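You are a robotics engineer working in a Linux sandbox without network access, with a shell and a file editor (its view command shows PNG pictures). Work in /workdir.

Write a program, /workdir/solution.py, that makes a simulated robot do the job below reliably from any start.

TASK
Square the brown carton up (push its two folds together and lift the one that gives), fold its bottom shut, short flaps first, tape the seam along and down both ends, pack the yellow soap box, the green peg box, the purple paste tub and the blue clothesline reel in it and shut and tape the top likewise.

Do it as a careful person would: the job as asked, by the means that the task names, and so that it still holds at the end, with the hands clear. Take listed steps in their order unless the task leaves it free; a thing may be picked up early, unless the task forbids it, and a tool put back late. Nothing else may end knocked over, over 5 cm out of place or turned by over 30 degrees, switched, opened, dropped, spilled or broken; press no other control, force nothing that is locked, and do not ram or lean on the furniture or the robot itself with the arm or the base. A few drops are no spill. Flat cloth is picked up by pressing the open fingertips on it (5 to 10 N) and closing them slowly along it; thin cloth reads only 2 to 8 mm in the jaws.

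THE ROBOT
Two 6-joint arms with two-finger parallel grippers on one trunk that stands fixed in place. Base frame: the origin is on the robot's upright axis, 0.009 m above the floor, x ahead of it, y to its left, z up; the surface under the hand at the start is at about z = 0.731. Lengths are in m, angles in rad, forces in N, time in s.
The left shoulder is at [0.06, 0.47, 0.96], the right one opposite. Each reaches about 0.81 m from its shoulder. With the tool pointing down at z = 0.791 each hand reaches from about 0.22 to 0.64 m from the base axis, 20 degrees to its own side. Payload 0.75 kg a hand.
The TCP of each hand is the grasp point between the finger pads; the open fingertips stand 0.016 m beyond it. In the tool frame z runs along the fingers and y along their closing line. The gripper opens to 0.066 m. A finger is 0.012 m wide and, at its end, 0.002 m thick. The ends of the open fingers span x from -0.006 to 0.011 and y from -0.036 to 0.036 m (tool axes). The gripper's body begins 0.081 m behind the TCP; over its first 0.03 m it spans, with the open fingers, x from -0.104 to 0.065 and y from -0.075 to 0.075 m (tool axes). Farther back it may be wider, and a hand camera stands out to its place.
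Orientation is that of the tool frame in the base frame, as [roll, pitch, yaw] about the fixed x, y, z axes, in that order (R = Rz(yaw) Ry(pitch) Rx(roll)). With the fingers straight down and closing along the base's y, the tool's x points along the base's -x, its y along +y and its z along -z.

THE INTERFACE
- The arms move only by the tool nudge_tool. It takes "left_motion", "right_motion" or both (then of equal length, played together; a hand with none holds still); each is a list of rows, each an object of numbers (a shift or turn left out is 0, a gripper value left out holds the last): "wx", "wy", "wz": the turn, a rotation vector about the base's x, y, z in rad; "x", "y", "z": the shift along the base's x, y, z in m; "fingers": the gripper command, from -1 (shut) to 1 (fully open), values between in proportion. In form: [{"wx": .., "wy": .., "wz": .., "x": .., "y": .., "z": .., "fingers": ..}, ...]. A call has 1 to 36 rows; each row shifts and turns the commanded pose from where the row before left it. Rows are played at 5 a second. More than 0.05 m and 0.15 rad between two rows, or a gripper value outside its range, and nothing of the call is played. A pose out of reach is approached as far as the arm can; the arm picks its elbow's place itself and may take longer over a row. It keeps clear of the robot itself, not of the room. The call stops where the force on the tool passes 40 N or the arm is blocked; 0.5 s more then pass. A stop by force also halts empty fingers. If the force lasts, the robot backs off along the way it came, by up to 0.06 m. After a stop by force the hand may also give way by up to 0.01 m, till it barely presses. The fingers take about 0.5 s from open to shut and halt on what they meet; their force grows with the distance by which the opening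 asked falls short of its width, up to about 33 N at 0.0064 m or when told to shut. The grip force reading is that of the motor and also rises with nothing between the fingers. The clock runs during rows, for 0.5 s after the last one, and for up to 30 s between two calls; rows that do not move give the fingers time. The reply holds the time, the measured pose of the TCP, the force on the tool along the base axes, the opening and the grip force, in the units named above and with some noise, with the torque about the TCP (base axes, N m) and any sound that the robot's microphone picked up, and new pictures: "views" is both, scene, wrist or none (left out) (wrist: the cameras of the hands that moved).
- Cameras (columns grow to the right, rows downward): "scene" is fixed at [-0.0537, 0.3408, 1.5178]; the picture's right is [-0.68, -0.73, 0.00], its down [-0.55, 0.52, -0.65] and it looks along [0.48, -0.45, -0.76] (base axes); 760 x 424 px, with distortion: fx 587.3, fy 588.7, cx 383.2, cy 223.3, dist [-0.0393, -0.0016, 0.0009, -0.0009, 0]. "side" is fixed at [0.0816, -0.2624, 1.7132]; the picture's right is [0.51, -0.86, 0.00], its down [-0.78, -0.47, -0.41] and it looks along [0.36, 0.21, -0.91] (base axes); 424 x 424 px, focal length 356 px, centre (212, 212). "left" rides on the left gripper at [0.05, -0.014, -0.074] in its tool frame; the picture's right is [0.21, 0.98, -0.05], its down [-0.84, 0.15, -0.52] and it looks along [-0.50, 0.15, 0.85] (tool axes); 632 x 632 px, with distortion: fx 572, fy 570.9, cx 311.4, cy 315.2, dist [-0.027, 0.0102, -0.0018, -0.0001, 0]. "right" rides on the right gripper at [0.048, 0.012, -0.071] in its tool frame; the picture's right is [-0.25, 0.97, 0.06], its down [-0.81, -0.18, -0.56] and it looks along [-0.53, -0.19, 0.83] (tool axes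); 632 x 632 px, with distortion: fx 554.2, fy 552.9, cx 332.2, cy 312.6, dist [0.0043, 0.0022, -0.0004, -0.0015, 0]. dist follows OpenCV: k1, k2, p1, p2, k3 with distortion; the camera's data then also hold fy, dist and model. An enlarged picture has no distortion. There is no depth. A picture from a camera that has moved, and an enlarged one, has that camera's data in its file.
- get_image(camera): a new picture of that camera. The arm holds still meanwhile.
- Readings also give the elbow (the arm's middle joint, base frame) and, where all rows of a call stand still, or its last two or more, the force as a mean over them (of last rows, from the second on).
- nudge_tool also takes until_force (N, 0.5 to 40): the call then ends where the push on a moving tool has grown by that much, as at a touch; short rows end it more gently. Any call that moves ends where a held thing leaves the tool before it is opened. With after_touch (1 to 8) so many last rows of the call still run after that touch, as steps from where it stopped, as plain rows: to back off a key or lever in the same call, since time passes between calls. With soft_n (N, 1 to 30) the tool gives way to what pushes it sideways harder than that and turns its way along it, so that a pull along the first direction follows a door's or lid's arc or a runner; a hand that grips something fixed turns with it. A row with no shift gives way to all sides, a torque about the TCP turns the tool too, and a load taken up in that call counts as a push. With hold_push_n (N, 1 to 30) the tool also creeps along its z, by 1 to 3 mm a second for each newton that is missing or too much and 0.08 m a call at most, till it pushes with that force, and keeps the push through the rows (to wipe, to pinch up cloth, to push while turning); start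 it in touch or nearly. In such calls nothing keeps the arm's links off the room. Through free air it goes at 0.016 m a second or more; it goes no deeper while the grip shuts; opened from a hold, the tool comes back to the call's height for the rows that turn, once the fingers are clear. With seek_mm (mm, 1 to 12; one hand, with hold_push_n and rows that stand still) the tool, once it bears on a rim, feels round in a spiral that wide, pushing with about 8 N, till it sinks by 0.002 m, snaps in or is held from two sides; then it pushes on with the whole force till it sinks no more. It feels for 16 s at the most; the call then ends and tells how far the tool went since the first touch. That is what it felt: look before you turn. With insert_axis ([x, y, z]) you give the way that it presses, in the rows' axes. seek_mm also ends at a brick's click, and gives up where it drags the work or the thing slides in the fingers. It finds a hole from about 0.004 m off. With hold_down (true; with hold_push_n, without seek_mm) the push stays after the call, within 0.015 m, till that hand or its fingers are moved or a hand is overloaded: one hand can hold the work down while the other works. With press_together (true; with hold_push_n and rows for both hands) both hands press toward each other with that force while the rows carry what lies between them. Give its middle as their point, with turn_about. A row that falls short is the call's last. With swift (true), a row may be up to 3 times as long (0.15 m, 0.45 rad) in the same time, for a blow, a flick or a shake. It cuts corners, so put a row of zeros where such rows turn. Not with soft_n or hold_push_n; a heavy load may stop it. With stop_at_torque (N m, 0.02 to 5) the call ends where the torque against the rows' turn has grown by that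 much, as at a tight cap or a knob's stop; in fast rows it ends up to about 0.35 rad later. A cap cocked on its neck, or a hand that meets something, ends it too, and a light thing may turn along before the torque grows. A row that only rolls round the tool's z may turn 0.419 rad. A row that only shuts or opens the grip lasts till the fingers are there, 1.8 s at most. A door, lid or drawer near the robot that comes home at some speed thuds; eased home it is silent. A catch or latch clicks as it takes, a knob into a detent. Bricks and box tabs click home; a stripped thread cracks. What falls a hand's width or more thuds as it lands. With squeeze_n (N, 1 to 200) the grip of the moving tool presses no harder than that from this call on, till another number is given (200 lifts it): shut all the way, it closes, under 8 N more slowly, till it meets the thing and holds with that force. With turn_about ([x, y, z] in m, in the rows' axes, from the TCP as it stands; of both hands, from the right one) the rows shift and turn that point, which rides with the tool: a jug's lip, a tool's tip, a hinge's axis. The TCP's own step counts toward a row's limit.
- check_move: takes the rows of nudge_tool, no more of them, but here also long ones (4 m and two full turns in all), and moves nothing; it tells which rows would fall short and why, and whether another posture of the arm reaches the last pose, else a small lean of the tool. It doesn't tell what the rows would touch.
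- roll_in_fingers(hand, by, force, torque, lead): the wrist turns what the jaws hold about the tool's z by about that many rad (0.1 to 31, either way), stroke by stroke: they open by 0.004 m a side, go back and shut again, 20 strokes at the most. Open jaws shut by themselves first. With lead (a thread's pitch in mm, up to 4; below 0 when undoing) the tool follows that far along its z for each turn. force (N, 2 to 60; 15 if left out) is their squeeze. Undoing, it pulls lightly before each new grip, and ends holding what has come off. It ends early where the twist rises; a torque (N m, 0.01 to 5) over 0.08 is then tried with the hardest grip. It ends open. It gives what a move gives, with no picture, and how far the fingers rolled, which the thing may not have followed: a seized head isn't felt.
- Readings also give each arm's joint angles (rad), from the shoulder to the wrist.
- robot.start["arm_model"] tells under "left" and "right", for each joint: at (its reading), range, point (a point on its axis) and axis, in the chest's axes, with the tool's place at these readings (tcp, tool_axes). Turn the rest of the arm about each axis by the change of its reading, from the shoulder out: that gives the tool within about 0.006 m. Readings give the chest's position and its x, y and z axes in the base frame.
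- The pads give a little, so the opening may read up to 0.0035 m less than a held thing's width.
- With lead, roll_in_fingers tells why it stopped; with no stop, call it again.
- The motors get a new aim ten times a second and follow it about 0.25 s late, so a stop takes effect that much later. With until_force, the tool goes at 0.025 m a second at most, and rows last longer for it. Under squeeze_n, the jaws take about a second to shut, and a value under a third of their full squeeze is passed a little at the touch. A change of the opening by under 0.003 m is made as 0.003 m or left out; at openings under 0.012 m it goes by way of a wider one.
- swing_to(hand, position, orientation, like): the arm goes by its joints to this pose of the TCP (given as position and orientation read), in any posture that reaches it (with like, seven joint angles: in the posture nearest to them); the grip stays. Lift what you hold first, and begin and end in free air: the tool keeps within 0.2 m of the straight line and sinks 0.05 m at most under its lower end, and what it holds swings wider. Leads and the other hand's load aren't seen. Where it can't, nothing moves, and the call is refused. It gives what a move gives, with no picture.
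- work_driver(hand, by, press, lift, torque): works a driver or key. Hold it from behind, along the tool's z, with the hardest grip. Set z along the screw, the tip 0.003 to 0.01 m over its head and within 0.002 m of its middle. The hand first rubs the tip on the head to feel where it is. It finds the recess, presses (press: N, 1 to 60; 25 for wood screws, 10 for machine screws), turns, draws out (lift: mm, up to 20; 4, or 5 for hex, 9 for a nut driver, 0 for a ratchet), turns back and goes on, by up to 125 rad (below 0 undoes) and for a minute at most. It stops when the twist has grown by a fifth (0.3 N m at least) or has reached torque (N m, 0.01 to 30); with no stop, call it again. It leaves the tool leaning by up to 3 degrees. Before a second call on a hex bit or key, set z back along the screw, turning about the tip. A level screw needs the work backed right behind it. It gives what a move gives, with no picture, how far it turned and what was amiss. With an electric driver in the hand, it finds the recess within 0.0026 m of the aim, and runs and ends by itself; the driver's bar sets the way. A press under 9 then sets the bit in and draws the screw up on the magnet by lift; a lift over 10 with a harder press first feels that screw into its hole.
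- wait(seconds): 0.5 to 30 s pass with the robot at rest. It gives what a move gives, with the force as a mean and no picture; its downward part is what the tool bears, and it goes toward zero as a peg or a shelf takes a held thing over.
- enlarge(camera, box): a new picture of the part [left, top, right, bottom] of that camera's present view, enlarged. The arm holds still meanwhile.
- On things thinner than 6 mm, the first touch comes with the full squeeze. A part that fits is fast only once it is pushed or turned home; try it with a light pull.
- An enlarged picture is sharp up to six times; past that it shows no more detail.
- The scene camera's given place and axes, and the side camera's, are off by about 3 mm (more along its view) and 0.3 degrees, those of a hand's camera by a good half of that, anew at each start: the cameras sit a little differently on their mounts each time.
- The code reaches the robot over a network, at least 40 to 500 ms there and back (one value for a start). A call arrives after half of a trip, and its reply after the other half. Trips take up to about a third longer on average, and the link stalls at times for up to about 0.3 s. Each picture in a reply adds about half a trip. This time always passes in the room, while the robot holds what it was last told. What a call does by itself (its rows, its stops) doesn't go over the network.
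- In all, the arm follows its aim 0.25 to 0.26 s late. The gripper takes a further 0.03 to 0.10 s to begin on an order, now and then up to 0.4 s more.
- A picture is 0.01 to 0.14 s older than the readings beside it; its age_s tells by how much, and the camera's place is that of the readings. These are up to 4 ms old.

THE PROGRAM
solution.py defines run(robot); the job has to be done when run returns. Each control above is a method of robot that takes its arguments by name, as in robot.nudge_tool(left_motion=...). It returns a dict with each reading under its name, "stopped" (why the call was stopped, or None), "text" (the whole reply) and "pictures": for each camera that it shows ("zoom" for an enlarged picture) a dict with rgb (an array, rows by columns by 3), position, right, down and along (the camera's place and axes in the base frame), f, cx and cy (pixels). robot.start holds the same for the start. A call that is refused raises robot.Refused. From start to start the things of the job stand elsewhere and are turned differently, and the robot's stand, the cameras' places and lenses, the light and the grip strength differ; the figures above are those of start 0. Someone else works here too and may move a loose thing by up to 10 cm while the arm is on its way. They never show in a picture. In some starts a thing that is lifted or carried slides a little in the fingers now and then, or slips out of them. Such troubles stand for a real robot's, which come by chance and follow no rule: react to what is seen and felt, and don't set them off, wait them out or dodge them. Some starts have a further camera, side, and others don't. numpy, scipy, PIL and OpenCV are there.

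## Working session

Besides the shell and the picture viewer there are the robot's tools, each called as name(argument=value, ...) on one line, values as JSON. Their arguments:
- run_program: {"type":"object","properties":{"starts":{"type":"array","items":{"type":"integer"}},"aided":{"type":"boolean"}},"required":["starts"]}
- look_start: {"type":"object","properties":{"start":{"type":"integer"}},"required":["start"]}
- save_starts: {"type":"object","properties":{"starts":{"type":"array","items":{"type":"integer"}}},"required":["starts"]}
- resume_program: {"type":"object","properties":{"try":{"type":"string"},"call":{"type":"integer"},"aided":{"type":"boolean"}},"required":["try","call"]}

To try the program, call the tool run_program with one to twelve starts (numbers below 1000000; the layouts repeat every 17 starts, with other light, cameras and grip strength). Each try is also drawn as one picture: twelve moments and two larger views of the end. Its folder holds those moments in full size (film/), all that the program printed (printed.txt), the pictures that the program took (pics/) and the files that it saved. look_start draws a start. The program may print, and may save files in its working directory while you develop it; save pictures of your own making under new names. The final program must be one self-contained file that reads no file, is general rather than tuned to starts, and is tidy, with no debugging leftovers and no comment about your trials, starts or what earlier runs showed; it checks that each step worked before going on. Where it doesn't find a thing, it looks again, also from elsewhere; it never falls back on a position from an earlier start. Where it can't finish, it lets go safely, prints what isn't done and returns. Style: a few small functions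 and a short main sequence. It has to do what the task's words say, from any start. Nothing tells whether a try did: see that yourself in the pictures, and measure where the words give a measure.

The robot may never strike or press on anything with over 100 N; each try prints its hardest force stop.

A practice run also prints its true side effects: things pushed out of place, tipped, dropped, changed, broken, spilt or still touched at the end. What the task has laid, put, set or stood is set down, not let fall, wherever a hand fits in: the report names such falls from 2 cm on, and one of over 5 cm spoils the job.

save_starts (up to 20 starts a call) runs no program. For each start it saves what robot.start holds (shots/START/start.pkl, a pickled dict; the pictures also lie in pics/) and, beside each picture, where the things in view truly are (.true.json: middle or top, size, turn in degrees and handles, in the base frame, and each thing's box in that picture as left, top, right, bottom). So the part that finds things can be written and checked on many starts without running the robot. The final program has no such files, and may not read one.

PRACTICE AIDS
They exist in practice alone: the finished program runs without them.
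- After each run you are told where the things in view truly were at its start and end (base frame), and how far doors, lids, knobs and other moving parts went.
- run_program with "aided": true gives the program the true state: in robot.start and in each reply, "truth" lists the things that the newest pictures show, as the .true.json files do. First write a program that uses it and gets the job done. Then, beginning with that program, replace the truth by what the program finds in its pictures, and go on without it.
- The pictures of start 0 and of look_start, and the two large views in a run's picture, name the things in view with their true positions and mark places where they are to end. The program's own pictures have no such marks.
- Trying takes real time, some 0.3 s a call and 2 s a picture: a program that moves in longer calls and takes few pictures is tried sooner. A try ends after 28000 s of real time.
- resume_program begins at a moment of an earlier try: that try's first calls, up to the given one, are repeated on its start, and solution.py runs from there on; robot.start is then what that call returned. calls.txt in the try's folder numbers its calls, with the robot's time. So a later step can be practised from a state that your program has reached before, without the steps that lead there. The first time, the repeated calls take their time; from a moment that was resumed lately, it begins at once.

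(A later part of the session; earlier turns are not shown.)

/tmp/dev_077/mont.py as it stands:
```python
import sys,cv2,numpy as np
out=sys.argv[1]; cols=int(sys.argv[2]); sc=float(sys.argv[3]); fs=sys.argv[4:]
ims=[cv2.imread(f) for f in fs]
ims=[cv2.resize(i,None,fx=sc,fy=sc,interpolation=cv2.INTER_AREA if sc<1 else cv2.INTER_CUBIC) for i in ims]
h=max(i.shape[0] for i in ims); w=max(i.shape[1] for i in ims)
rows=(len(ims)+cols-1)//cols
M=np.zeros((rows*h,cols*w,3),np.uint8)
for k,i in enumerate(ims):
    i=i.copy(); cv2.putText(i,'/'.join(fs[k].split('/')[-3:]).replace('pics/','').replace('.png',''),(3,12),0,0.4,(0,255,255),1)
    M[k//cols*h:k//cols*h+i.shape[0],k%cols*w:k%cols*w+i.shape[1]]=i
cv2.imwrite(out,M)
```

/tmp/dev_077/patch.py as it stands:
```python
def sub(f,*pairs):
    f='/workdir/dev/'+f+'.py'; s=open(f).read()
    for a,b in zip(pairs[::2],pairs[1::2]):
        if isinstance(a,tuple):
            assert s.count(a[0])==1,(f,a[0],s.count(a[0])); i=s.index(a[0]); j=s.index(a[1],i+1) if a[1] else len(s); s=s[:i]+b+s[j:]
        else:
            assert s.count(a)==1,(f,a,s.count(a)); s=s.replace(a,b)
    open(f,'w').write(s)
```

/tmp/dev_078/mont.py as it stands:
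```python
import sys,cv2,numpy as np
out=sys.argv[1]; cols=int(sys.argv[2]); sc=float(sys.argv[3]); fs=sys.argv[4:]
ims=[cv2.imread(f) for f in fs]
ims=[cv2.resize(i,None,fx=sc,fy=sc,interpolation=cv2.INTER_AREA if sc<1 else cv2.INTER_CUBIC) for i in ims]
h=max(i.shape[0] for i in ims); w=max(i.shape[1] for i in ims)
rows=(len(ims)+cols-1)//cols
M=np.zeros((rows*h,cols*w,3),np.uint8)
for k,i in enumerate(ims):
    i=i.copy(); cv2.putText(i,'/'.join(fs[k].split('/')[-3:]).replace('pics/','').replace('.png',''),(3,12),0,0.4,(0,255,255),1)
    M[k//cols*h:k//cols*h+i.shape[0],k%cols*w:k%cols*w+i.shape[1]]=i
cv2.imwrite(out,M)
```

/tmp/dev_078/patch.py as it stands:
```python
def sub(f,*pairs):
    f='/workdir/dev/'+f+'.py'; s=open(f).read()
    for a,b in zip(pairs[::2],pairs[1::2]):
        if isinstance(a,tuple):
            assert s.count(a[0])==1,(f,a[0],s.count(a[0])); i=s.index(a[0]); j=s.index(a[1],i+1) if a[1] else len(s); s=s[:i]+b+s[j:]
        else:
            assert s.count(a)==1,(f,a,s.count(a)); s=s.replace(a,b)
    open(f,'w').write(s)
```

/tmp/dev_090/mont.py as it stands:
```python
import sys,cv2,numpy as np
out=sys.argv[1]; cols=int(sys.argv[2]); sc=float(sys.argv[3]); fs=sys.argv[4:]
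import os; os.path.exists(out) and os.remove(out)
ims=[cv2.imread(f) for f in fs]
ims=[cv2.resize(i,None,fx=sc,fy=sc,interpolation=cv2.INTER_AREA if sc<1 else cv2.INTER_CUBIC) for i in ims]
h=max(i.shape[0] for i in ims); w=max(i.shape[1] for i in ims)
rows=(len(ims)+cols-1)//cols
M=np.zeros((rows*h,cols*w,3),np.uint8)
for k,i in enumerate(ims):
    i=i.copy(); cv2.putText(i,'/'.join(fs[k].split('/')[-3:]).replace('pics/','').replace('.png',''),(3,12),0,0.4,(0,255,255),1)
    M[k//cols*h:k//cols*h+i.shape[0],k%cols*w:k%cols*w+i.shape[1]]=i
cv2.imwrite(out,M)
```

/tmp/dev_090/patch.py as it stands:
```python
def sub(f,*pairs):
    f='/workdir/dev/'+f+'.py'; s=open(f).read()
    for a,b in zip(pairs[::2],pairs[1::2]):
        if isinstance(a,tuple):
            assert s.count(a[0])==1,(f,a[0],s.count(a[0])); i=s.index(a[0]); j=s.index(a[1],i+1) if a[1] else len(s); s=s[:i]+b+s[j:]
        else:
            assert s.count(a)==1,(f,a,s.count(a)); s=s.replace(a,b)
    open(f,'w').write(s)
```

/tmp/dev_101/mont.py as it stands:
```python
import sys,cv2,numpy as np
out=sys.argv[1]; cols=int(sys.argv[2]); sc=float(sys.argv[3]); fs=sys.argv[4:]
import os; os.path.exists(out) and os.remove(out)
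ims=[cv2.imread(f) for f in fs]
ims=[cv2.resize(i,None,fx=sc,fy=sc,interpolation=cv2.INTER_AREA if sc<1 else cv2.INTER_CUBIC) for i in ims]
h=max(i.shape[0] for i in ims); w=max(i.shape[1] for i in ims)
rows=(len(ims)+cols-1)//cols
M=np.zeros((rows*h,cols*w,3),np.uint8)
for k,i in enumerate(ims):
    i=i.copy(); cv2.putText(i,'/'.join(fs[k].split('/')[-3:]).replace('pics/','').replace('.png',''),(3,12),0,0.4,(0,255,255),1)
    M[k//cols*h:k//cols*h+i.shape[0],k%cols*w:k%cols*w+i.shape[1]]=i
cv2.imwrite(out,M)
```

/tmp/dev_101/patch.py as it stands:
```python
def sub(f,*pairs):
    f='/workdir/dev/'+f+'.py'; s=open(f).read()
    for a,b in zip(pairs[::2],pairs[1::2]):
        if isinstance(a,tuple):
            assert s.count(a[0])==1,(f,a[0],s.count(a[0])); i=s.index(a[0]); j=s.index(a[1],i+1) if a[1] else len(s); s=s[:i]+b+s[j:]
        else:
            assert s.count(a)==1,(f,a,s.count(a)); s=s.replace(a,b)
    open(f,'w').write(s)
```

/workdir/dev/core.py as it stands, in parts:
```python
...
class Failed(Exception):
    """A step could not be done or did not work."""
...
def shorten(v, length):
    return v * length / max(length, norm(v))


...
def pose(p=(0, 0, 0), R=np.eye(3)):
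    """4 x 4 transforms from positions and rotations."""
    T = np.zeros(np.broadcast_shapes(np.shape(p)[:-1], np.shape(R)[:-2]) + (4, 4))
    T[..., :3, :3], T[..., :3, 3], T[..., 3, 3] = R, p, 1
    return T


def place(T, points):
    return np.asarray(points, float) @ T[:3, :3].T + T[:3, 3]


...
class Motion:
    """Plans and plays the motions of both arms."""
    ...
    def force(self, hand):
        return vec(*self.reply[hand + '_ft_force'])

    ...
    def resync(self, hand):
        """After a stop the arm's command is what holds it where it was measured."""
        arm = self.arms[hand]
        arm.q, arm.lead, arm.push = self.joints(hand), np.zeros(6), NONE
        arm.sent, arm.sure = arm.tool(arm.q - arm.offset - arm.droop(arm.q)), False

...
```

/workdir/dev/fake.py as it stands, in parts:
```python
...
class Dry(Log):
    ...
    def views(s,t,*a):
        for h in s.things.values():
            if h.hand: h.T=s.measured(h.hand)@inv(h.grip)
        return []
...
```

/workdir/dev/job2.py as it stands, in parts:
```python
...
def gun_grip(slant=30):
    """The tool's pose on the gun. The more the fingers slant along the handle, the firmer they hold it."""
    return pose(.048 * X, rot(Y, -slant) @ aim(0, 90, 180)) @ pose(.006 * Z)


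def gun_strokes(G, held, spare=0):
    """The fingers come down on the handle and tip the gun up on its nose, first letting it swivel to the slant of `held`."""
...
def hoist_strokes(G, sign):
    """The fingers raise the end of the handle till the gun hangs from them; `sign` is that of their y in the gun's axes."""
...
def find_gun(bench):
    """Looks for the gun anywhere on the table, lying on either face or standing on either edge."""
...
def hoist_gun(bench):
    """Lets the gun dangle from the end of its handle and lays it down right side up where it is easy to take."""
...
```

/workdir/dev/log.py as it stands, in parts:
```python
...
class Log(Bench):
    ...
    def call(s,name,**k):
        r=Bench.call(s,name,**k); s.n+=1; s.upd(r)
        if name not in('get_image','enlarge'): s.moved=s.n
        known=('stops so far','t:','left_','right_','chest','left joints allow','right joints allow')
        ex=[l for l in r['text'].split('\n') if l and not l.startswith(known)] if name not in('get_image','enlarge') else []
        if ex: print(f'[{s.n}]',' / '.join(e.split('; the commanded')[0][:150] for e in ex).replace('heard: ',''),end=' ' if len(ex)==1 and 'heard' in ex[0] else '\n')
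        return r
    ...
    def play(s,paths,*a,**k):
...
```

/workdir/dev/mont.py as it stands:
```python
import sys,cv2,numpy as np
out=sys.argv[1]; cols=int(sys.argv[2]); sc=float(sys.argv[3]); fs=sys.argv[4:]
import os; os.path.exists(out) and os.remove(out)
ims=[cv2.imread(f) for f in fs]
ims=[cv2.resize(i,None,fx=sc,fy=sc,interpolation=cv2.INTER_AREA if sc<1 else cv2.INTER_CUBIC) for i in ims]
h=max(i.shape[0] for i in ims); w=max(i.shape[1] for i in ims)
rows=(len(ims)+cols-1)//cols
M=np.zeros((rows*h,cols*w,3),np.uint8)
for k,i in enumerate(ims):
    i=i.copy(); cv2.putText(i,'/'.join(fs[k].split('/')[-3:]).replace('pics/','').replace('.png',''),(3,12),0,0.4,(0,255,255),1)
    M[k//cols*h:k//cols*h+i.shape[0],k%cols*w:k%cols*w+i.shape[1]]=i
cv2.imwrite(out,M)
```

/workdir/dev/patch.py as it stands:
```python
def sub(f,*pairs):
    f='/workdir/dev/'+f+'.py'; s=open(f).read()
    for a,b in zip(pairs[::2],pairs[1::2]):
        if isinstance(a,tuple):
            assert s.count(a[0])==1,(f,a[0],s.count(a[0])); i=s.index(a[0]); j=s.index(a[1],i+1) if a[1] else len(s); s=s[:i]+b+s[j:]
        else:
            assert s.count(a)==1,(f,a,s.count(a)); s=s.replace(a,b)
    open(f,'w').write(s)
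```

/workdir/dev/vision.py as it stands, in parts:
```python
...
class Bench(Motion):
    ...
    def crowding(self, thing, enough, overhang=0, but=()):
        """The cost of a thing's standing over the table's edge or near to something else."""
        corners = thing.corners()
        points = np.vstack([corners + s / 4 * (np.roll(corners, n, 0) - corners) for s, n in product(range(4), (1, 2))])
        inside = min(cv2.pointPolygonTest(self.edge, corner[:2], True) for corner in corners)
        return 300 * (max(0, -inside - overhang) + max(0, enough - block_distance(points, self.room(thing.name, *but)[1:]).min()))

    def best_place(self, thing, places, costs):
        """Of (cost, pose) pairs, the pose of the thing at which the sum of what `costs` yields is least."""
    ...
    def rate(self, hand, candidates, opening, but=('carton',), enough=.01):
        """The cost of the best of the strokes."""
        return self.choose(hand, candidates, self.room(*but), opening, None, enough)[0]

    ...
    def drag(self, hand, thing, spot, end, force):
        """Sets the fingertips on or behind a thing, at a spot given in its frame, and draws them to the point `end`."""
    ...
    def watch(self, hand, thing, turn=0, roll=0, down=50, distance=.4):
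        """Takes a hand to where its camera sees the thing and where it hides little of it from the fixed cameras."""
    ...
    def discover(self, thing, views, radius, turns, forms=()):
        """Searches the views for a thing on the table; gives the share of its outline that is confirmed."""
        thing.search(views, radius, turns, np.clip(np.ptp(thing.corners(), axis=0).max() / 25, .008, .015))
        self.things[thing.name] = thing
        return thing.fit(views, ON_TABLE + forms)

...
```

```bash
cd /workdir
python3 dev/mont.py pics/a.png 2 1 runs/109_start33/film/10_827s.png runs/109_start33/film/11_860s.png; ls runs/109_start33/pics | tail -8
```

```text
430_right.json
430_right.png
433_scene.json
433_scene.png
434_side.json
434_side.png
435_right.json
435_right.png
```

View /workdir/pics/a.png

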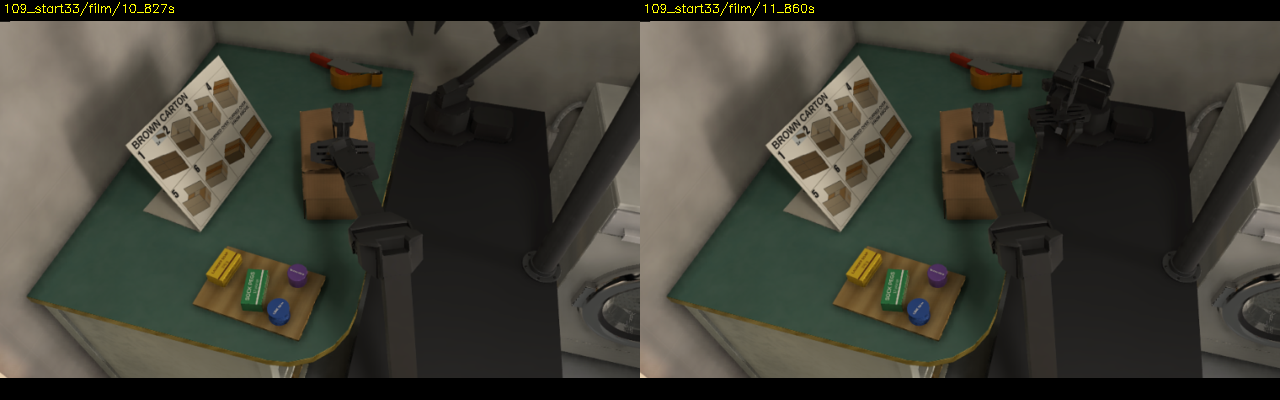

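```bash
cd /workdir/dev && cat > p.py <<'E'
from patch import sub
sub('core','''    def swing(self, hand, q):''','''    def halted(self, moving):
        """A stop ends what both arms were told; one that was not moving takes up its push again."""
        before = {hand: (arm.q, arm.push) for hand, arm in self.arms.items() if hand not in moving and arm.push.any()}
        for hand in HANDS:
            self.resync(hand)
        for hand, (q, push) in before.items():
            self.play({hand: np.array([self.arms[hand].q, q])}, push={hand: push})

    def swing(self, hand, q):''',
'''        if reply['stopped']:
            self.resync(hand)
        return arm.sure''','''        if reply['stopped']:
            self.halted([hand])
        return arm.sure''',
'''            if reply['stopped'] or 'out of reach' in reply['text']:
                for hand in paths:
                    self.resync(hand)
                if 'left the tool' in reply['text'] and any(self.arms[hand].mass for hand in paths):
                    raise Failed('a thing has slipped out of the fingers')
                return False
''','''            if reply['stopped']:
                self.halted(paths)
                if 'left the tool' in reply['text'] and any(self.arms[hand].mass for hand in paths):
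                    raise Failed('a thing has slipped out of the fingers')
                return False
            if 'out of reach' in reply['text']:
                for hand in paths:
                    self.resync(hand)
                return False
''',
'''            for hand in openings:
                self.arms[hand].sure = False
''','''            self.halted(())
''')
sub('vision','''            thing.T, thing.form = centre, form
            self.watch(hand, thing, turn, down=down)
            if self.discover(thing, self.views(thing, False), radius, turns, forms) > SURE:
                return
''','''            self.watch(hand, thing, turn, down=down)
            if self.discover(thing, self.views(thing, False), radius, turns, forms) > SURE:
                return
            thing.T, thing.form = centre, form
''')
sub('log',"t.astray=bool(t.hand)\n","t.astray=bool(t.hand) or t.astray or t.name=='gun' and first==4\n        if name.startswith('109'): b.halted(())\n")
E
python3 p.py; cd ..; grep -h "stopped" runs/098_*/log.txt runs/10[0-8]_*/log.txt | sed 's/.*\[[0-9]*\]//' | cut -c1-110 | sed 's/row [0-9]*//' | sort | uniq -c | sort -rn | head -20; dev/stub 5 3 0 "('109_start33_353',4)"; cat solution.py
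```

```text
      6  stopped in  (right hand): the held thing left the tool
      2  thud / stopped in  (right hand): the held thing left the tool
      2  stopped in  (right hand): the force on the tool passed its limit at 40 N (the readings are from after th
      1  stopped in  (right hand): the force on the tool passed its limit at 49 N (the readings are from after t
      1  stopped in  (right hand): the force on the tool passed its limit at 43 N (the readings are from after t
      1  stopped in  (left hand): the held thing left the tool
      1  stopped in  (left hand): the force on the tool passed its limit at 44 N (the readings are from after the
      1  stopped in  (left hand): the force on the tool passed its limit at 43 N (the readings are from after the
      1  stopped in  (left hand): the force on the tool passed its limit at 42 N (the readings are from after the
import sys; sys.path.insert(0,'/workdir/dev')
from log import main
import job3
def run(robot): main(robot,job3.STEPS,5,3,0,('109_start33_353',4))
```

resume_program(try="109_start33", call=354, aided=true)

```text
start 33: the program crashed; ended at 775 s after 0 calls; force stops 0; side effects: parcel back bottom is still touched; parcel front bottom is still touched; picture: runs/112_start33/film.png
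truly, at the start (base frame, m): brown carton middle [0.337, -0.134, 0.742], turned -80.0 degrees; yellow soap box middle [0.538, 0.144, 0.768], turned -101.0 degrees; brown carton inside top [0.293, -0.142, 0.829], turned -80.0 degrees; green peg box middle [0.442, 0.187, 0.77], turned -80.0 degrees; purple paste tub middle [0.354, 0.124, 0.77], turned -10.0 degrees; blue clothesline reel middle [0.369, 0.229, 0.771], turned -109.0 degrees; goods board middle [0.436, 0.173, 0.746], turned 84.0 degrees; brown carton left wall middle [0.331, -0.099, 0.749], turned to 2.0 degrees (shut 90.0, open 0.0); brown carton left top flap middle [0.419, -0.083, 0.749], turned to 0.0 degrees (shut 90.0, open 0.0); brown carton left bottom flap middle [0.242, -0.116, 0.749], turned to 0.0 degrees (shut 90.0, open 0.0); brown carton front bottom flap middle [0.245, -0.151, 0.742], turned to 0.0 degrees (shut 90.0, open 0.0); brown carton front top flap middle [0.429, -0.117, 0.742], turned to 0.0 degrees (shut 90.0, open 0.0); brown carton back wall middle [0.368, -0.301, 0.752], turned to 178.0 degrees (shut 90.0, open 0.0); brown carton back bottom flap middle [0.275, -0.318, 0.752], turned to 0.0 degrees (shut 90.0, open 0.0); brown carton back top flap middle [0.46, -0.284, 0.752], turned to 0.0 degrees (shut 90.0, open 0.0); carton leaflet middle [0.716, -0.184, 0.873], turned -99.0 degrees
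truly, at the end (base frame, m): brown carton middle [0.251, -0.245, 0.877], turned -74.0 degrees; yellow soap box middle [0.538, 0.144, 0.768], turned -101.0 degrees; brown carton inside top [0.334, -0.222, 0.922], turned -74.0 degrees; green peg box middle [0.442, 0.187, 0.77], turned -80.0 degrees; purple paste tub middle [0.354, 0.124, 0.77], turned -10.0 degrees; blue clothesline reel middle [0.369, 0.229, 0.771], turned -109.0 degrees; brown carton left bottom flap middle [0.312, -0.149, 0.924], turned to 90.0 degrees (shut 90.0, open 0.0); brown carton left wall middle [0.302, -0.107, 0.877], turned to 87.7 degrees (shut 90.0, open 0.0); brown carton front bottom flap middle [0.292, -0.234, 0.928], turned to 90.3 degrees (shut 90.0, open 0.0); brown carton back bottom flap middle [0.378, -0.216, 0.928], turned to 90.3 degrees (shut 90.0, open 0.0); brown carton back wall middle [0.42, -0.204, 0.877], turned to 92.3 degrees (shut 90.0, open 0.0); brown carton right bottom flap middle [0.358, -0.3, 0.921], turned to 94.2 degrees (shut 90.0, open 0.0); red tape gun middle [0.379, -0.695, 0.79], turned 93.0 degrees; brown carton left top flap middle [0.302, -0.107, 0.787], turned to 0.0 degrees (shut 90.0, open 0.0); brown carton front top flap middle [0.252, -0.245, 0.783], turned to 1.6 degrees (shut 90.0, open 0.0); brown carton back top flap middle [0.419, -0.204, 0.783], turned to 0.4 degrees (shut 90.0, open 0.0)
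truly, parts that move: brown carton left wall turns from 90 (shut) to 0 (open) degrees: 2 at the start, 2 to 87.7 on the way, 87.7 at the end; brown carton left top flap turns from 90 (shut) to 0 (open) degrees: 0 at the start, 0 to 0 on the way, 0 at the end; brown carton left bottom flap turns from 90 (shut) to 0 (open) degrees: 0 at the start, 0 to 90 on the way, 90 at the end; brown carton front bottom flap turns from 90 (shut) to 0 (open) degrees: 0 at the start, 0 to 90.3 on the way, 90.3 at the end; brown carton front top flap turns from 90 (shut) to 0 (open) degrees: 0 at the start, 0 to 1.6 on the way, 1.6 at the end; brown carton back wall turns from 90 (shut) to 0 (open) degrees: 178 at the start, 92.3 to 178 on the way, 92.3 at the end; brown carton back bottom flap turns from 90 (shut) to 0 (open) degrees: 0 at the start, 0 to 90.3 on the way, 90.3 at the end; brown carton back top flap turns from 90 (shut) to 0 (open) degrees: 0 at the start, 0 to 0.4 on the way, 0.4 at the end
Traceback (most recent call last):
  File "solution.py", line 4, in run
    def run(robot): main(robot,job3.STEPS,5,3,0,('109_start33_353',4))
                    ~~~~^^^^^^^^^^^^^^^^^^^^^^^^^^^^^^^^^^^^^^^^^^^^^^
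  File "/workdir/dev/log.py", line 103, in main
    name,first=dump; b=pickle.load(open(f'/tmp/dump/{name}.pkl','rb'))[0]; b.first=pickle.load(open(glob.glob(f"/workdir/runs/{name.rsplit('_',1)[0]}/st/*.pkl")[0],'rb'))[1].first
                                                                                                    ~~~~~~~~~~~~~~~~~~~~~~~~~~~~~~~~~~~~~~~~~~~~~~~~~~~~~~~~~~~~^^^
IndexError: list index out of range
```

```bash
cd /workdir && cut -c1-200 runs/112_start33/log.txt | head -50
```

```text
(no output)
```

```bash
cd /workdir/dev && cat > p.py <<'E'
from patch import sub
sub('log',"""glob.glob(f"/workdir/runs/{name.rsplit('_',1)[0]}/st/*.pkl")""","""glob.glob(f"/workdir/runs/*_{name.split('_')[1]}/st/*.pkl")""",
"        if name.startswith('109'): b.halted(())\n","""        if name.startswith('109'):
            print(b.force('left')); b.call('nudge_tool',right_motion=[dict(z=.04)]*20); b.resync('right'); print(b.force('left')); b.call('wait',seconds=2); print(b.force('left'))
            if b.force('left')[2]<9: b.halted(())
""")
E
python3 p.py
```

```text
(no output)
```

resume_program(try="109_start33", call=354, aided=true)

```text
start 33: the program ran to its end; ended at 1482 s after 457 calls; force stops 0; side effects: parcel back bottom is still touched; parcel front bottom is still touched; picture: runs/113_start33/film.png
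truly, at the start (base frame, m): brown carton middle [0.337, -0.134, 0.742], turned -80.0 degrees; yellow soap box middle [0.538, 0.144, 0.768], turned -101.0 degrees; brown carton inside top [0.293, -0.142, 0.829], turned -80.0 degrees; green peg box middle [0.442, 0.187, 0.77], turned -80.0 degrees; purple paste tub middle [0.354, 0.124, 0.77], turned -10.0 degrees; blue clothesline reel middle [0.369, 0.229, 0.771], turned -109.0 degrees; goods board middle [0.436, 0.173, 0.746], turned 84.0 degrees; brown carton left wall middle [0.331, -0.099, 0.749], turned to 2.0 degrees (shut 90.0, open 0.0); brown carton left top flap middle [0.419, -0.083, 0.749], turned to 0.0 degrees (shut 90.0, open 0.0); brown carton left bottom flap middle [0.242, -0.116, 0.749], turned to 0.0 degrees (shut 90.0, open 0.0); brown carton front bottom flap middle [0.245, -0.151, 0.742], turned to 0.0 degrees (shut 90.0, open 0.0); brown carton front top flap middle [0.429, -0.117, 0.742], turned to 0.0 degrees (shut 90.0, open 0.0); brown carton back wall middle [0.368, -0.301, 0.752], turned to 178.0 degrees (shut 90.0, open 0.0); brown carton back bottom flap middle [0.275, -0.318, 0.752], turned to 0.0 degrees (shut 90.0, open 0.0); brown carton back top flap middle [0.46, -0.284, 0.752], turned to 0.0 degrees (shut 90.0, open 0.0); carton leaflet middle [0.716, -0.184, 0.873], turned -99.0 degrees
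truly, at the end (base frame, m): brown carton middle [0.251, -0.245, 0.877], turned -74.0 degrees; yellow soap box middle [0.538, 0.144, 0.768], turned -101.0 degrees; brown carton inside top [0.334, -0.222, 0.922], turned -74.0 degrees; green peg box middle [0.442, 0.187, 0.77], turned -80.0 degrees; purple paste tub middle [0.354, 0.124, 0.77], turned -10.0 degrees; blue clothesline reel middle [0.369, 0.229, 0.771], turned -109.0 degrees; brown carton left bottom flap middle [0.312, -0.149, 0.924], turned to 90.0 degrees (shut 90.0, open 0.0); brown carton left wall middle [0.302, -0.108, 0.877], turned to 87.7 degrees (shut 90.0, open 0.0); brown carton front bottom flap middle [0.292, -0.234, 0.928], turned to 90.3 degrees (shut 90.0, open 0.0); brown carton back bottom flap middle [0.378, -0.216, 0.928], turned to 90.3 degrees (shut 90.0, open 0.0); brown carton back wall middle [0.42, -0.204, 0.877], turned to 92.3 degrees (shut 90.0, open 0.0); brown carton right bottom flap middle [0.358, -0.3, 0.921], turned to 94.1 degrees (shut 90.0, open 0.0); brown carton left top flap middle [0.302, -0.108, 0.787], turned to 0.0 degrees (shut 90.0, open 0.0); red tape gun middle [0.379, -0.695, 0.79], turned 93.0 degrees; brown carton front top flap middle [0.252, -0.245, 0.783], turned to 1.4 degrees (shut 90.0, open 0.0); brown carton back top flap middle [0.419, -0.204, 0.783], turned to 0.3 degrees (shut 90.0, open 0.0)
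truly, parts that move: brown carton left wall turns from 90 (shut) to 0 (open) degrees: 2 at the start, 2 to 87.7 on the way, 87.7 at the end; brown carton left top flap turns from 90 (shut) to 0 (open) degrees: 0 at the start, 0 to 0 on the way, 0 at the end; brown carton left bottom flap turns from 90 (shut) to 0 (open) degrees: 0 at the start, 0 to 90 on the way, 90 at the end; brown carton front bottom flap turns from 90 (shut) to 0 (open) degrees: 0 at the start, 0 to 90.3 on the way, 90.3 at the end; brown carton front top flap turns from 90 (shut) to 0 (open) degrees: 0 at the start, 0 to 1.6 on the way, 1.4 at the end; brown carton back wall turns from 90 (shut) to 0 (open) degrees: 178 at the start, 92.3 to 178 on the way, 92.3 at the end; brown carton back bottom flap turns from 90 (shut) to 0 (open) degrees: 0 at the start, 0 to 90.3 on the way, 90.3 at the end; brown carton back top flap turns from 90 (shut) to 0 (open) degrees: 0 at the start, 0 to 0.4 on the way, 0.3 at the end
!! 507 the gun lies where it cannot be taken ['tape_bottom:541', 'tape:432', 'take_gun:281', 'right_gun:263']
!! 658 the gun lies where it cannot be taken ['tape_bottom:541', 'tape:432', 'take_gun:281', 'right_gun:263']
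!! 809 the gun lies where it cannot be taken ['tape_bottom:541', 'tape:432', 'take_gun:281', 'right_gun:263']
FAILED 810 taping the bottom
```

```bash
cd /workdir && cut -c1-200 runs/113_start33/log.txt | head -50
```

```text
[ 0.4 -2.4 16.5]
[354] right hand out of reach, approached as far as the arm can: row 9 (row 9: joint 5 at its end (1 is at the shoulder); short by 0.033 m and 0.0 rad)
[ 0.7 -2.2 16.6]
[ 1.  -1.8 16.8]
   place gun [ 326. -677.] 1 2.1 [0.  0.5 0.9]
   363 found 0.74 up[-1.  0.] gun q0.00 (384 -787)3 err (1 2 0)(1 -0 3)
   368 found 0.78 up[-1.  0.] gun q0.40 (382 -787)3 err (-1 2 0)(-1 -0 3)
   costs 3.672019823909988 0.6771011152033134
   374 look gun q0.79 (384 -787)3 err (1 2 0)(1 -0 2)
   387 look gun q0.75 (384 -788)2 err (1 1 1)(2 -1 3)
   393 found 0.79 up[-1.  0.] gun q0.59 (387 -788)3 err (4 1 1)(3 -1 3)
   398 found 0.81 up[-1.  0.] gun q0.42 (385 -787)3 err (2 2 0)(1 -0 3)
   costs 3.6586479012908035 0.6768424896676002
   404 look gun q0.75 (384 -788)2 err (1 1 0)(1 -1 2)
   417 look gun q0.74 (384 -788)2 err (1 1 1)(2 -1 3)
   423 found 0.83 up[-1.  0.] gun q0.43 (385 -788)3 err (2 1 1)(1 -1 3)
   428 found 0.82 up[-1.  0.] gun q0.41 (386 -788)2 err (3 1 0)(3 -1 3)
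   costs 3.6797280860890806 0.6767472077408346
   434 look gun q0.77 (384 -787)3 err (1 2 1)(1 -1 3)
   447 look gun q0.73 (384 -788)2 err (1 1 1)(2 -1 3)
   453 found 0.81 up[-1.  0.] gun q0.46 (385 -789)3 err (2 0 1)(1 -2 3)
   458 found 0.79 up[-1.  0.] gun q0.41 (385 -788)3 err (2 1 0)(1 -1 3)
   costs 3.652042148581337 0.6768405653793729
   464 look gun q0.75 (383 -787)2 err (0 2 0)(0 0 3)
   477 look gun q0.75 (384 -788)2 err (1 1 1)(2 -1 3)
   483 found 0.81 up[-1.  0.] gun q0.47 (386 -788)3 err (3 1 1)(2 -1 3)
   488 found 0.80 up[-1.  0.] gun q0.39 (385 -788)3 err (2 1 0)(1 -1 3)
   costs 3.6322192847501444 0.6768241456132164
   494 look gun q0.74 (384 -787)2 err (1 2 0)(1 -0 3)
   507 look gun q0.76 (384 -788)2 err (1 1 1)(2 -1 3)
!! 507 the gun lies where it cannot be taken ['tape_bottom:541', 'tape:432', 'take_gun:281', 'right_gun:263']
   place gun [ 326. -677.] 1 2.1 [0.  0.5 0.9]
   514 found 0.82 up[-1.  0.] gun q0.43 (386 -787)3 err (3 2 1)(1 -0 3)
   519 found 0.79 up[-1.  0.] gun q0.39 (386 -788)3 err (3 1 1)(2 -1 3)
   costs 3.5764847351649505 0.6767812153136822
   525 look gun q0.78 (382 -787)2 err (-1 2 0)(-0 -0 3)
   538 look gun q0.73 (382 -788)2 err (-1 1 1)(1 -1 4)
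   544 found 0.80 up[-1.  0.] gun q0.58 (386 -789)3 err (3 0 1)(2 -2 3)
   549 found 0.78 up[-1.  0.] gun q0.39 (385 -788)3 err (2 1 0)(2 -1 3)
   costs 3.628203041332394 0.6767871935768541
   555 look gun q0.77 (383 -786)2 err (0 3 1)(0 1 3)
   568 look gun q0.74 (384 -788)2 err (1 1 1)(2 -1 3)
   574 found 0.81 up[-1.  0.] gun q0.47 (386 -789)3 err (3 0 1)(1 -2 3)
   579 found 0.81 up[-1.  0.] gun q0.41 (386 -788)2 err (3 1 1)(3 -1 3)
   costs 3.618351084072792 0.6766850898030748
   585 look gun q0.78 (383 -786)2 err (-0 3 1)(0 1 3)
   598 look gun q0.78 (383 -787)2 err (0 2 1)(2 -0 3)
   604 found 0.81 up[-1.  0.] gun q0.45 (386 -788)3 err (3 1 1)(1 -1 3)
   609 found 0.79 up[-1.  0.] gun q0.41 (386 -788)3 err (3 1 1)(2 -1 3)
   costs 3.658068608790808 0.6768404713947498
```

```bash
cd /workdir && python3 dev/mont.py pics/a.png 1 1 runs/113_start33/look368.jpg runs/113_start33/look374.jpg runs/113_start33/look387.jpg; grep -n -A22 "^def gun_shape" dev/vision.py; grep -n "^ROLL\|^SCREENS" -A2 dev/vision.py
```

```text
275:def gun_shape():
276-    """The origin is amid the handle, x runs toward the roller, and z is up as the gun lies."""
277-    handle = np.vstack([cuboid((-x, -y, -z), (x + .009, y, z)) for x, y, z in (.0575, .0075, .0135) + .003 * np.eye(3)])
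278-    strip = np.array([(x, y, z) for x, y in ((.173, .052), (.224, -.04)) for z in (-.0245, .0245)])
279-    tape = [cylinder(*ROLL[:2], .0547, -.0245, .0245), strip, cylinder(*ROLLER[:2], .0125, -.0245, .0245)]
280-    return {'red': [handle, *(cylinder(*ROLL[:2], .0365, z, z + .001) for z in (-.0255, .0245))], 'red orange yellow': [handle] + tape}
281-
282-
283-def board_shape(length, width):
284-    return {'brown orange yellow green blue purple': [cuboid((-length / 2, -width / 2, 0), (length / 2, width / 2, .012))]}
285-
286-
287-def leaflet_shape():
288-    return {'grey brown orange': [np.array([(x, y, z) for x, z in ((0, 0), (.145, .265), (.193, 0)) for y in (-.21, .21)])]}
289-
290-
291-def box_shape(colour, length, width, height):
292-    return {colour: [cuboid((-length / 2, -width / 2, 0), (length / 2, width / 2, height))]}
293-
294-
295-def round_shape(colour, width, height, *lies):
296-    drum = cylinder(0, 0, width / 2, 0, height)
297-    return {colour: [drum[:, (0, 2, 1)] + (0, -height / 2, width / 2) if lies else drum]}
304:SCREENS = {'gun': [block(pose(), (.052, -.022, -.029), (.155, .039, -.026)),
305-                   block(pose((.153, .039, 0), rot(Z, -41)), (0, -.014, -.029), (.11, 0, -.026)),
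306-                   block(pose((.153, .039, 0), rot(Z, -41)), (-.01, -.05, -.029), (.065, 0, -.026)),
--
308:ROLL, ROLLER = vec(.1265, .026, 0), vec(.234, -.033, 0)
309-ON_TABLE = (.02, .02, .003, 0, 0, .1)
310-IN_HAND = (.005, .002, .005, .1, .15, .12)
```

View /workdir/pics/a.png

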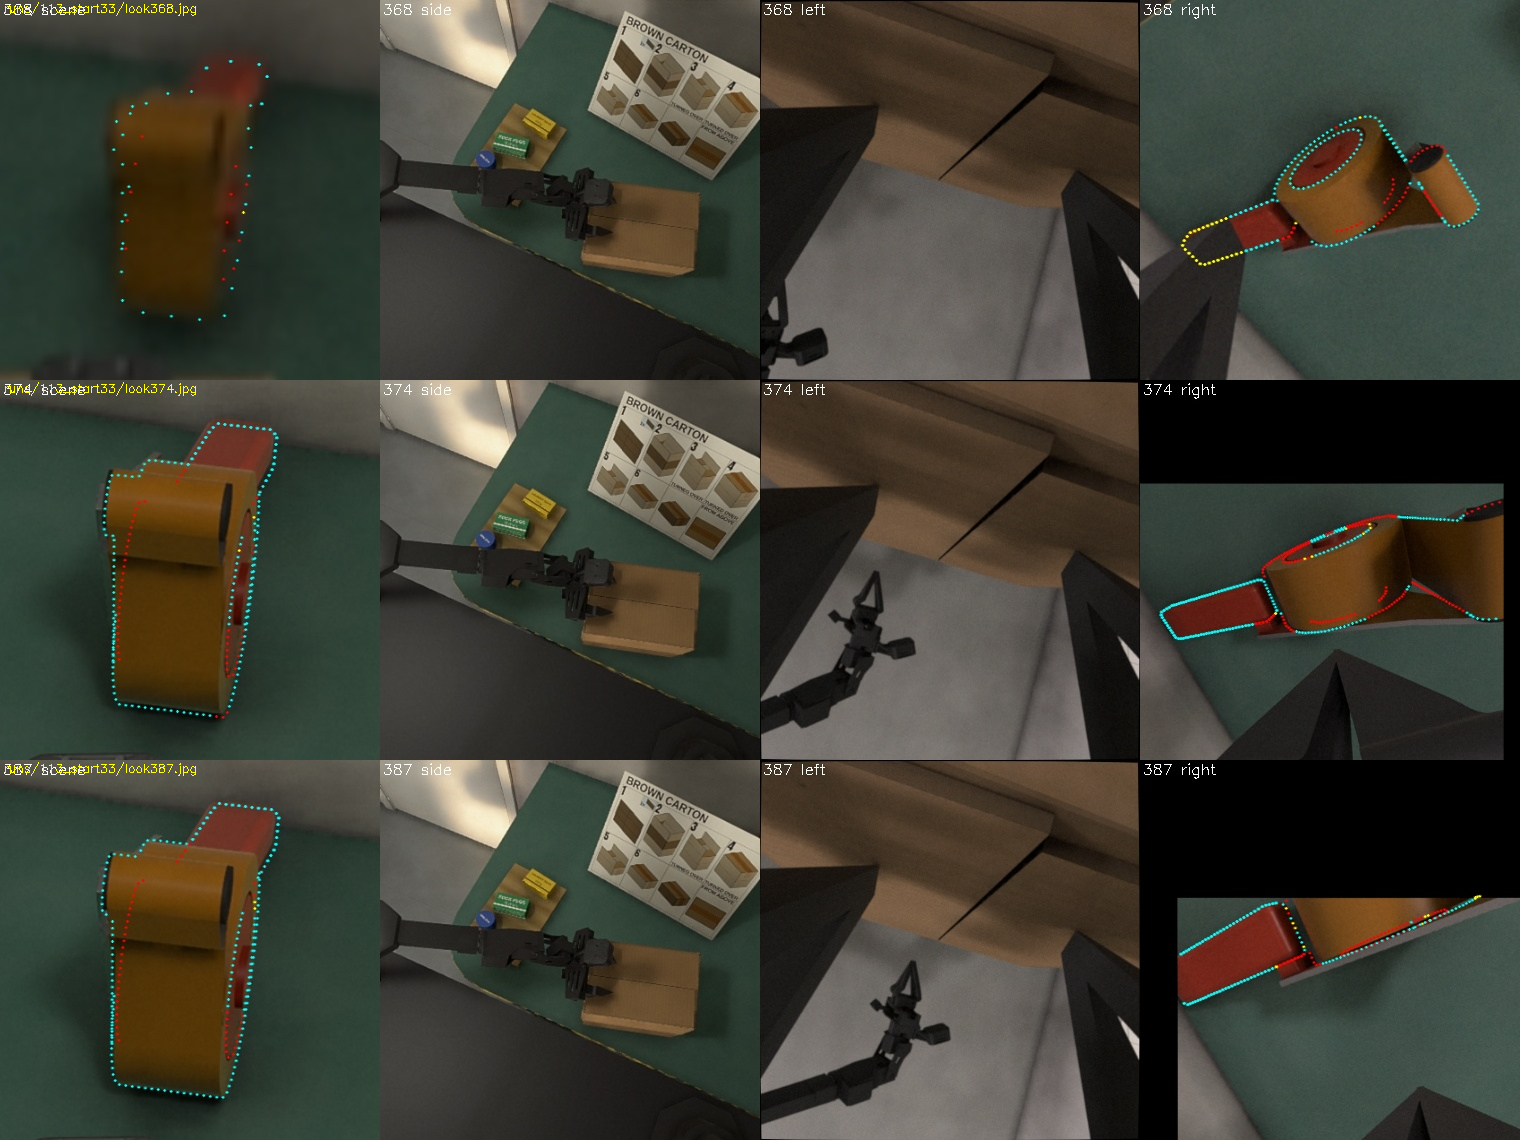

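```bash
cd /workdir/dev && cat > p.py <<'E'
from patch import sub
sub('job2',('def right_gun(bench):',"    raise Failed('the gun lies where"),'''def topple_gun(bench):
    """Pushes over a gun that stands on edge, right side up if there is room for that."""
    gun = bench.things['gun']
    sides = [(1 + side, gun.T @ pose(.08 * side * Z)) for side in (-1, 1)]
    way = (bench.best_place(gun, sides, lambda _: iter([bench.crowding(gun, .01)])) - gun.T)[:3, 3]
    top = place(gun.T, ROLL) + .03 * Z
    with suppress(Failed):
        bench.drag('right', gun, place(inv(gun.T), top - .7 * way), top + .4 * way, 0)


def right_gun(bench):
    """Finds a gun that may have fallen, and tips, slides or turns it over till it can be taken."""
    gun = bench.things['gun']
    for _ in range(5):
        find_gun(bench)
        print('   costs', bench.rate('right', gun_strokes(gun.T, gun_grip()), .05, ('gun',), 0), bench.rate('right', hoist_strokes(gun.T, 1) + hoist_strokes(gun.T, -1), .05, ('gun',), .003))  # dev
        if abs(gun.T[2, 2]) < .5:
            topple_gun(bench)
        elif gun.T[2, 2] > 0 and bench.rate('right', gun_strokes(gun.T, gun_grip()), .05, ('gun',), 0) < 5:
            return
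        elif bench.rate('right', hoist_strokes(gun.T, 1) + hoist_strokes(gun.T, -1), .05, ('gun',), .003) < 5:
            hoist_gun(bench)
        else:
            top, way = place(gun.T, ROLL) + .027 * Z, shorten(place(gun.home - gun.T, ROLL), .1)
            bench.drag('right', gun, place(inv(gun.T), top), top + way, 9)
''')
sub('log',"""        if name.startswith('109'):
            print(b.force('left')); b.call('nudge_tool',right_motion=[dict(z=.04)]*20); b.resync('right'); print(b.force('left')); b.call('wait',seconds=2); print(b.force('left'))
            if b.force('left')[2]<9: b.halted(())
""","")
E
python3 p.py; sed -n '/^def right_gun/,/^def grip_handle/p' job2.py | tail -8; sed -i 's/sides = \[(1 + side/sides = [(1 - side/' job2.py
```

```text
            hoist_gun(bench)
        else:
            top, way = place(gun.T, ROLL) + .027 * Z, shorten(place(gun.home - gun.T, ROLL), .1)
            bench.drag('right', gun, place(inv(gun.T), top), top + way, 9)
    raise Failed('the gun lies where it cannot be taken')


def grip_handle(bench, T):
```

resume_program(try="109_start33", call=354, aided=true)

```text
start 33: the program ran to its end; ended at 1222 s after 246 calls; force stops 0; side effects: none; picture: runs/114_start33/film.png
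truly, at the start (base frame, m): brown carton middle [0.337, -0.134, 0.742], turned -80.0 degrees; yellow soap box middle [0.538, 0.144, 0.768], turned -101.0 degrees; brown carton inside top [0.293, -0.142, 0.829], turned -80.0 degrees; green peg box middle [0.442, 0.187, 0.77], turned -80.0 degrees; purple paste tub middle [0.354, 0.124, 0.77], turned -10.0 degrees; blue clothesline reel middle [0.369, 0.229, 0.771], turned -109.0 degrees; goods board middle [0.436, 0.173, 0.746], turned 84.0 degrees; brown carton left wall middle [0.331, -0.099, 0.749], turned to 2.0 degrees (shut 90.0, open 0.0); brown carton left top flap middle [0.419, -0.083, 0.749], turned to 0.0 degrees (shut 90.0, open 0.0); brown carton left bottom flap middle [0.242, -0.116, 0.749], turned to 0.0 degrees (shut 90.0, open 0.0); brown carton front bottom flap middle [0.245, -0.151, 0.742], turned to 0.0 degrees (shut 90.0, open 0.0); brown carton front top flap middle [0.429, -0.117, 0.742], turned to 0.0 degrees (shut 90.0, open 0.0); brown carton back wall middle [0.368, -0.301, 0.752], turned to 178.0 degrees (shut 90.0, open 0.0); brown carton back bottom flap middle [0.275, -0.318, 0.752], turned to 0.0 degrees (shut 90.0, open 0.0); brown carton back top flap middle [0.46, -0.284, 0.752], turned to 0.0 degrees (shut 90.0, open 0.0); carton leaflet middle [0.716, -0.184, 0.873], turned -99.0 degrees
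truly, at the end (base frame, m): brown carton middle [0.251, -0.246, 0.877], turned -74.0 degrees; yellow soap box middle [0.538, 0.144, 0.768], turned -101.0 degrees; brown carton inside top [0.334, -0.222, 0.922], turned -74.0 degrees; green peg box middle [0.442, 0.187, 0.77], turned -80.0 degrees; purple paste tub middle [0.354, 0.124, 0.77], turned -10.0 degrees; blue clothesline reel middle [0.369, 0.229, 0.771], turned -109.0 degrees; brown carton right bottom flap middle [0.358, -0.3, 0.921], turned to 94.0 degrees (shut 90.0, open 0.0); brown carton left wall middle [0.301, -0.108, 0.877], turned to 87.7 degrees (shut 90.0, open 0.0); brown carton right wall middle [0.369, -0.342, 0.877], turned to 87.7 degrees (shut 90.0, open 0.0); brown carton left bottom flap middle [0.311, -0.15, 0.924], turned to 90.0 degrees (shut 90.0, open 0.0); brown carton front bottom flap middle [0.292, -0.234, 0.928], turned to 90.2 degrees (shut 90.0, open 0.0); brown carton left top flap middle [0.301, -0.108, 0.787], turned to 0.0 degrees (shut 90.0, open 0.0); brown carton back bottom flap middle [0.378, -0.216, 0.928], turned to 90.3 degrees (shut 90.0, open 0.0); brown carton right top flap middle [0.369, -0.342, 0.787], turned to -0.5 degrees (shut 90.0, open 0.0); red tape gun middle [0.421, -0.659, 0.77], turned 0.0 degrees; brown carton front top flap middle [0.252, -0.246, 0.783], turned to 1.5 degrees (shut 90.0, open 0.0)
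truly, parts that move: brown carton left wall turns from 90 (shut) to 0 (open) degrees: 2 at the start, 2 to 87.7 on the way, 87.7 at the end; brown carton left top flap turns from 90 (shut) to 0 (open) degrees: 0 at the start, 0 to 0 on the way, 0 at the end; brown carton left bottom flap turns from 90 (shut) to 0 (open) degrees: 0 at the start, 0 to 90 on the way, 90 at the end; brown carton front bottom flap turns from 90 (shut) to 0 (open) degrees: 0 at the start, 0 to 90.3 on the way, 90.2 at the end; brown carton front top flap turns from 90 (shut) to 0 (open) degrees: 0 at the start, 0 to 1.6 on the way, 1.5 at the end; brown carton back wall turns from 90 (shut) to 0 (open) degrees: 178 at the start, 92.3 to 178 on the way, 92.3 at the end; brown carton back bottom flap turns from 90 (shut) to 0 (open) degrees: 0 at the start, 0 to 90.3 on the way, 90.3 at the end; brown carton back top flap turns from 90 (shut) to 0 (open) degrees: 0 at the start, -0.4 to 0.4 on the way, -0.3 at the end
```

```bash
cd /workdir && sed -i 's/sides = \[(1 - side/sides = [(1 + side/' dev/job2.py; cut -c1-200 runs/114_start33/log.txt | head -40
```

```text
   place gun [ 326. -677.] 1 2.1 [0.  0.5 0.9]
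   360 found 0.75 up[-1.  0.] gun q0.00 (387 -795)3 err (3 2 0)(-0 0 3)
   365 found 0.80 up[-1.  0.] gun q0.41 (386 -795)2 err (2 2 0)(1 0 2)
   costs 4.702105945941494 0.676211766144176
   place gun [ 306. -798.] 92 0 [0]
   371 look gun q0.73 (384 -795)2 err (-0 2 1)(-0 0 3)
   388 look gun q0.58 (332 -814)31 err (8 -15 11)(-4 -27 41)
   394 found 0.00 up[0. 1.] gun q0.00 (69 -708)-132 err (-254 92 8)(-274 -323 -7)
   399 found 0.83 up[ 0. -1.] gun q0.00 (317 -801)-54 err (-6 -1 7)(-3 1 -8)
   404 found 0.74 up[ 0. -1.] gun q0.19 (316 -807)-55 err (-7 -7 8)(-2 -4 -7)
   costs inf 7.948097649312725
   410 look gun q0.87 (316 -807)-53 err (-0 3 9)(0 5 -6)
   423 look gun q0.84 (387 -745)-52 err (0 2 -0)(1 3 -0)
   429 found 0.74 up[ 0. -1.] gun q0.00 (387 -746)-52 err (-0 1 -0)(-0 2 -0)
   434 found 0.64 up[ 0. -1.] gun q0.29 (387 -746)-52 err (-0 1 -0)(-1 1 -0)
   439 found 0.79 up[ 0. -1.] gun q0.00 (385 -744)-52 err (-2 3 0)(-2 3 0)
   444 found 0.73 up[ 0. -1.] gun q0.30 (386 -745)-52 err (-1 2 0)(-2 2 0)
   costs inf 1.2222176797564008
   place gun [ 266. -587.] 31 1.2 [0.  0.  0.3]
   449 look gun q0.82 (387 -746)-52 err (0 1 1)(1 2 1)
   458 held(-33 2 5)a94 w22 gun q0.77 (272 -596)-53 err (2 -0 0)(-1 -1 -2)
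   468 look gun q0.91 (262 -595)30 err (4 1 2)(4 1 2)
   474 found 0.79 up[0. 1.] gun q0.42 (263 -595)30 err (5 1 0)(6 0 0)
   479 found 0.84 up[0. 1.] gun q0.49 (262 -594)30 err (4 2 0)(4 1 0)
   costs 0.2295195782819494 0.05552811917298937
   485 look gun q0.93 (263 -594)30 err (5 2 2)(6 0 2)
   496 held(46 -0 -5)a33 w22 gun q0.93 (385 -521)30 err (2 2 -2)(4 -3 -3)
   502 held(45 -2 -8)a34 w22 gun q0.77 (405 -482)-166 err (3 -1 0)(-1 1 1)
   505 look carton q0.98 (337 -226)16 err (2 -2 1) r(-0 0 -0) -2/-2 90/90 90/90 90/90 94/94
[507] rip 5N-3t0    509 roller (1 -135 -39) true (-2 -140 -45) e127 sw2 ln-2 a35 tw2 rl1 w21.8 F[ 4.1  6.  -1.3]
[511] rip 5N-2t0    513 roller (-1 -134 -9) true (-2 -138 -14) e127 sw2 ln-2 a35 tw2 rl1 w21.8 F[ 4.   6.6 -2. ]
   518 look carton q0.97 (337 -226)16 err (2 -2 0) r(-0 0 -0) -2/-2 89/90 90/90 89/90 94/94
   522 held(44 -2 -7)a34 w22 gun q0.74 (386 -402)-164 err (3 -0 -1)(-2 -0 -1)
5N5t0 [526] rip 8N4t0 [527] rip 9N2t0 [528] rip 8N3t0 [529] rip 9N2t0    531 roller (3 -24 13) true (-5 -21 15) e92 sw1 ln1 a33 tw-0 rl-1 w21.8 F[ -0.9   2.1 -10.3]
   536 look carton q0.99 (338 -227)16 err (3 -2 0) r(-0 0 0) -3/-2 90/90 90/90 89/90 94/94
   540 held(44 -3 -9)a33 w22 gun q0.87 (353 -285)-164 err (2 -1 -1)(-0 -1 -1)
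[541] rip 6N1t0 [542] rip 6N1t0 [543] rip 6N1t0 [544] rip 6N2t0 [545] rip 6N2t0    547 roller (0 104 13) true (-2 105 14) e90 sw3 ln0 a33 tw-0 rl0 w21.8 F[ 0.8  1.2 -6.7]
   553 held(45 -2 -9)a33 w22 gun q0.77 (318 -156)-162 err (1 -2 -1)(1 -0 -1)
   556 look carton q0.99 (338 -226)16 err (3 -2 0) r(-0 0 -0) -2/-2 90/90 90/90 88/90 94/94
[562] rip 5N-6t2 [563] rip 5N-6t5 [564] rip 6N-7t7    566 roller (-0 122 -41) true (-7 136 -55) e33 sw-2 ln2 a30 tw-7 rl-3 w23.5 F[ 2.6 -4.9 -2.7]
```

```bash
cd /workdir
grep -n "sides = " dev/job2.py; cat dev/d; timeout 550 dev/d 1 | tail -5; dev/stub None 5 0; cat solution.py; free -m
```

```text
251:    sides = [(1 + side, gun.T @ pose(.08 * side * Z)) for side in (-1, 1)]
#!/bin/bash
# d N.. : dry runs in two processes, compact
cd /workdir/dev; a=(); b=(); i=0; for n in "$@"; do if ((i++%2)); then b+=($n); else a+=($n); fi; done
python3 t6.py ${a[@]} > /tmp/a.txt 2>&1 & python3 t6.py ${b[@]} > /tmp/b.txt 2>&1; wait
cat /tmp/a.txt /tmp/b.txt | grep -v -E "~~|\^\^|^  File|^    [a-z_].*[(=]" | sed -E 's/[0-9]+N-?[0-9]+ //g; s/felt[^a-zA-Z]*//; s/([0-9])\.([] ])/\1\2/g; s/ 0\./ ./g; s/  +/ /g; s/place //; s/\[ /[/g; s/ \]/]/g' | cut -c1-150
 paste [360 0] 30 2.1 [0 1 1.1]
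 hard clot 1.1
 clothe [360 0] 0 2.0 [0 .9 1.1]
 seam lag [0 0 0]
4N0t1 4N0t1 6N0t0 6N0t0 6N0t0 6N0t0 6N0t0 6N0t0 6N0t0 6N0t0 6N0t0 4N0t1 4N0t1 4N0t1 64 s
import sys; sys.path.insert(0,'/workdir/dev')
from log import main
import job3
def run(robot): main(robot,job3.STEPS,None,5,0,None)
               total        used        free      shared  buff/cache   available
Mem:            3984         364        3157          13         718        3620
Swap:              0           0           0
```

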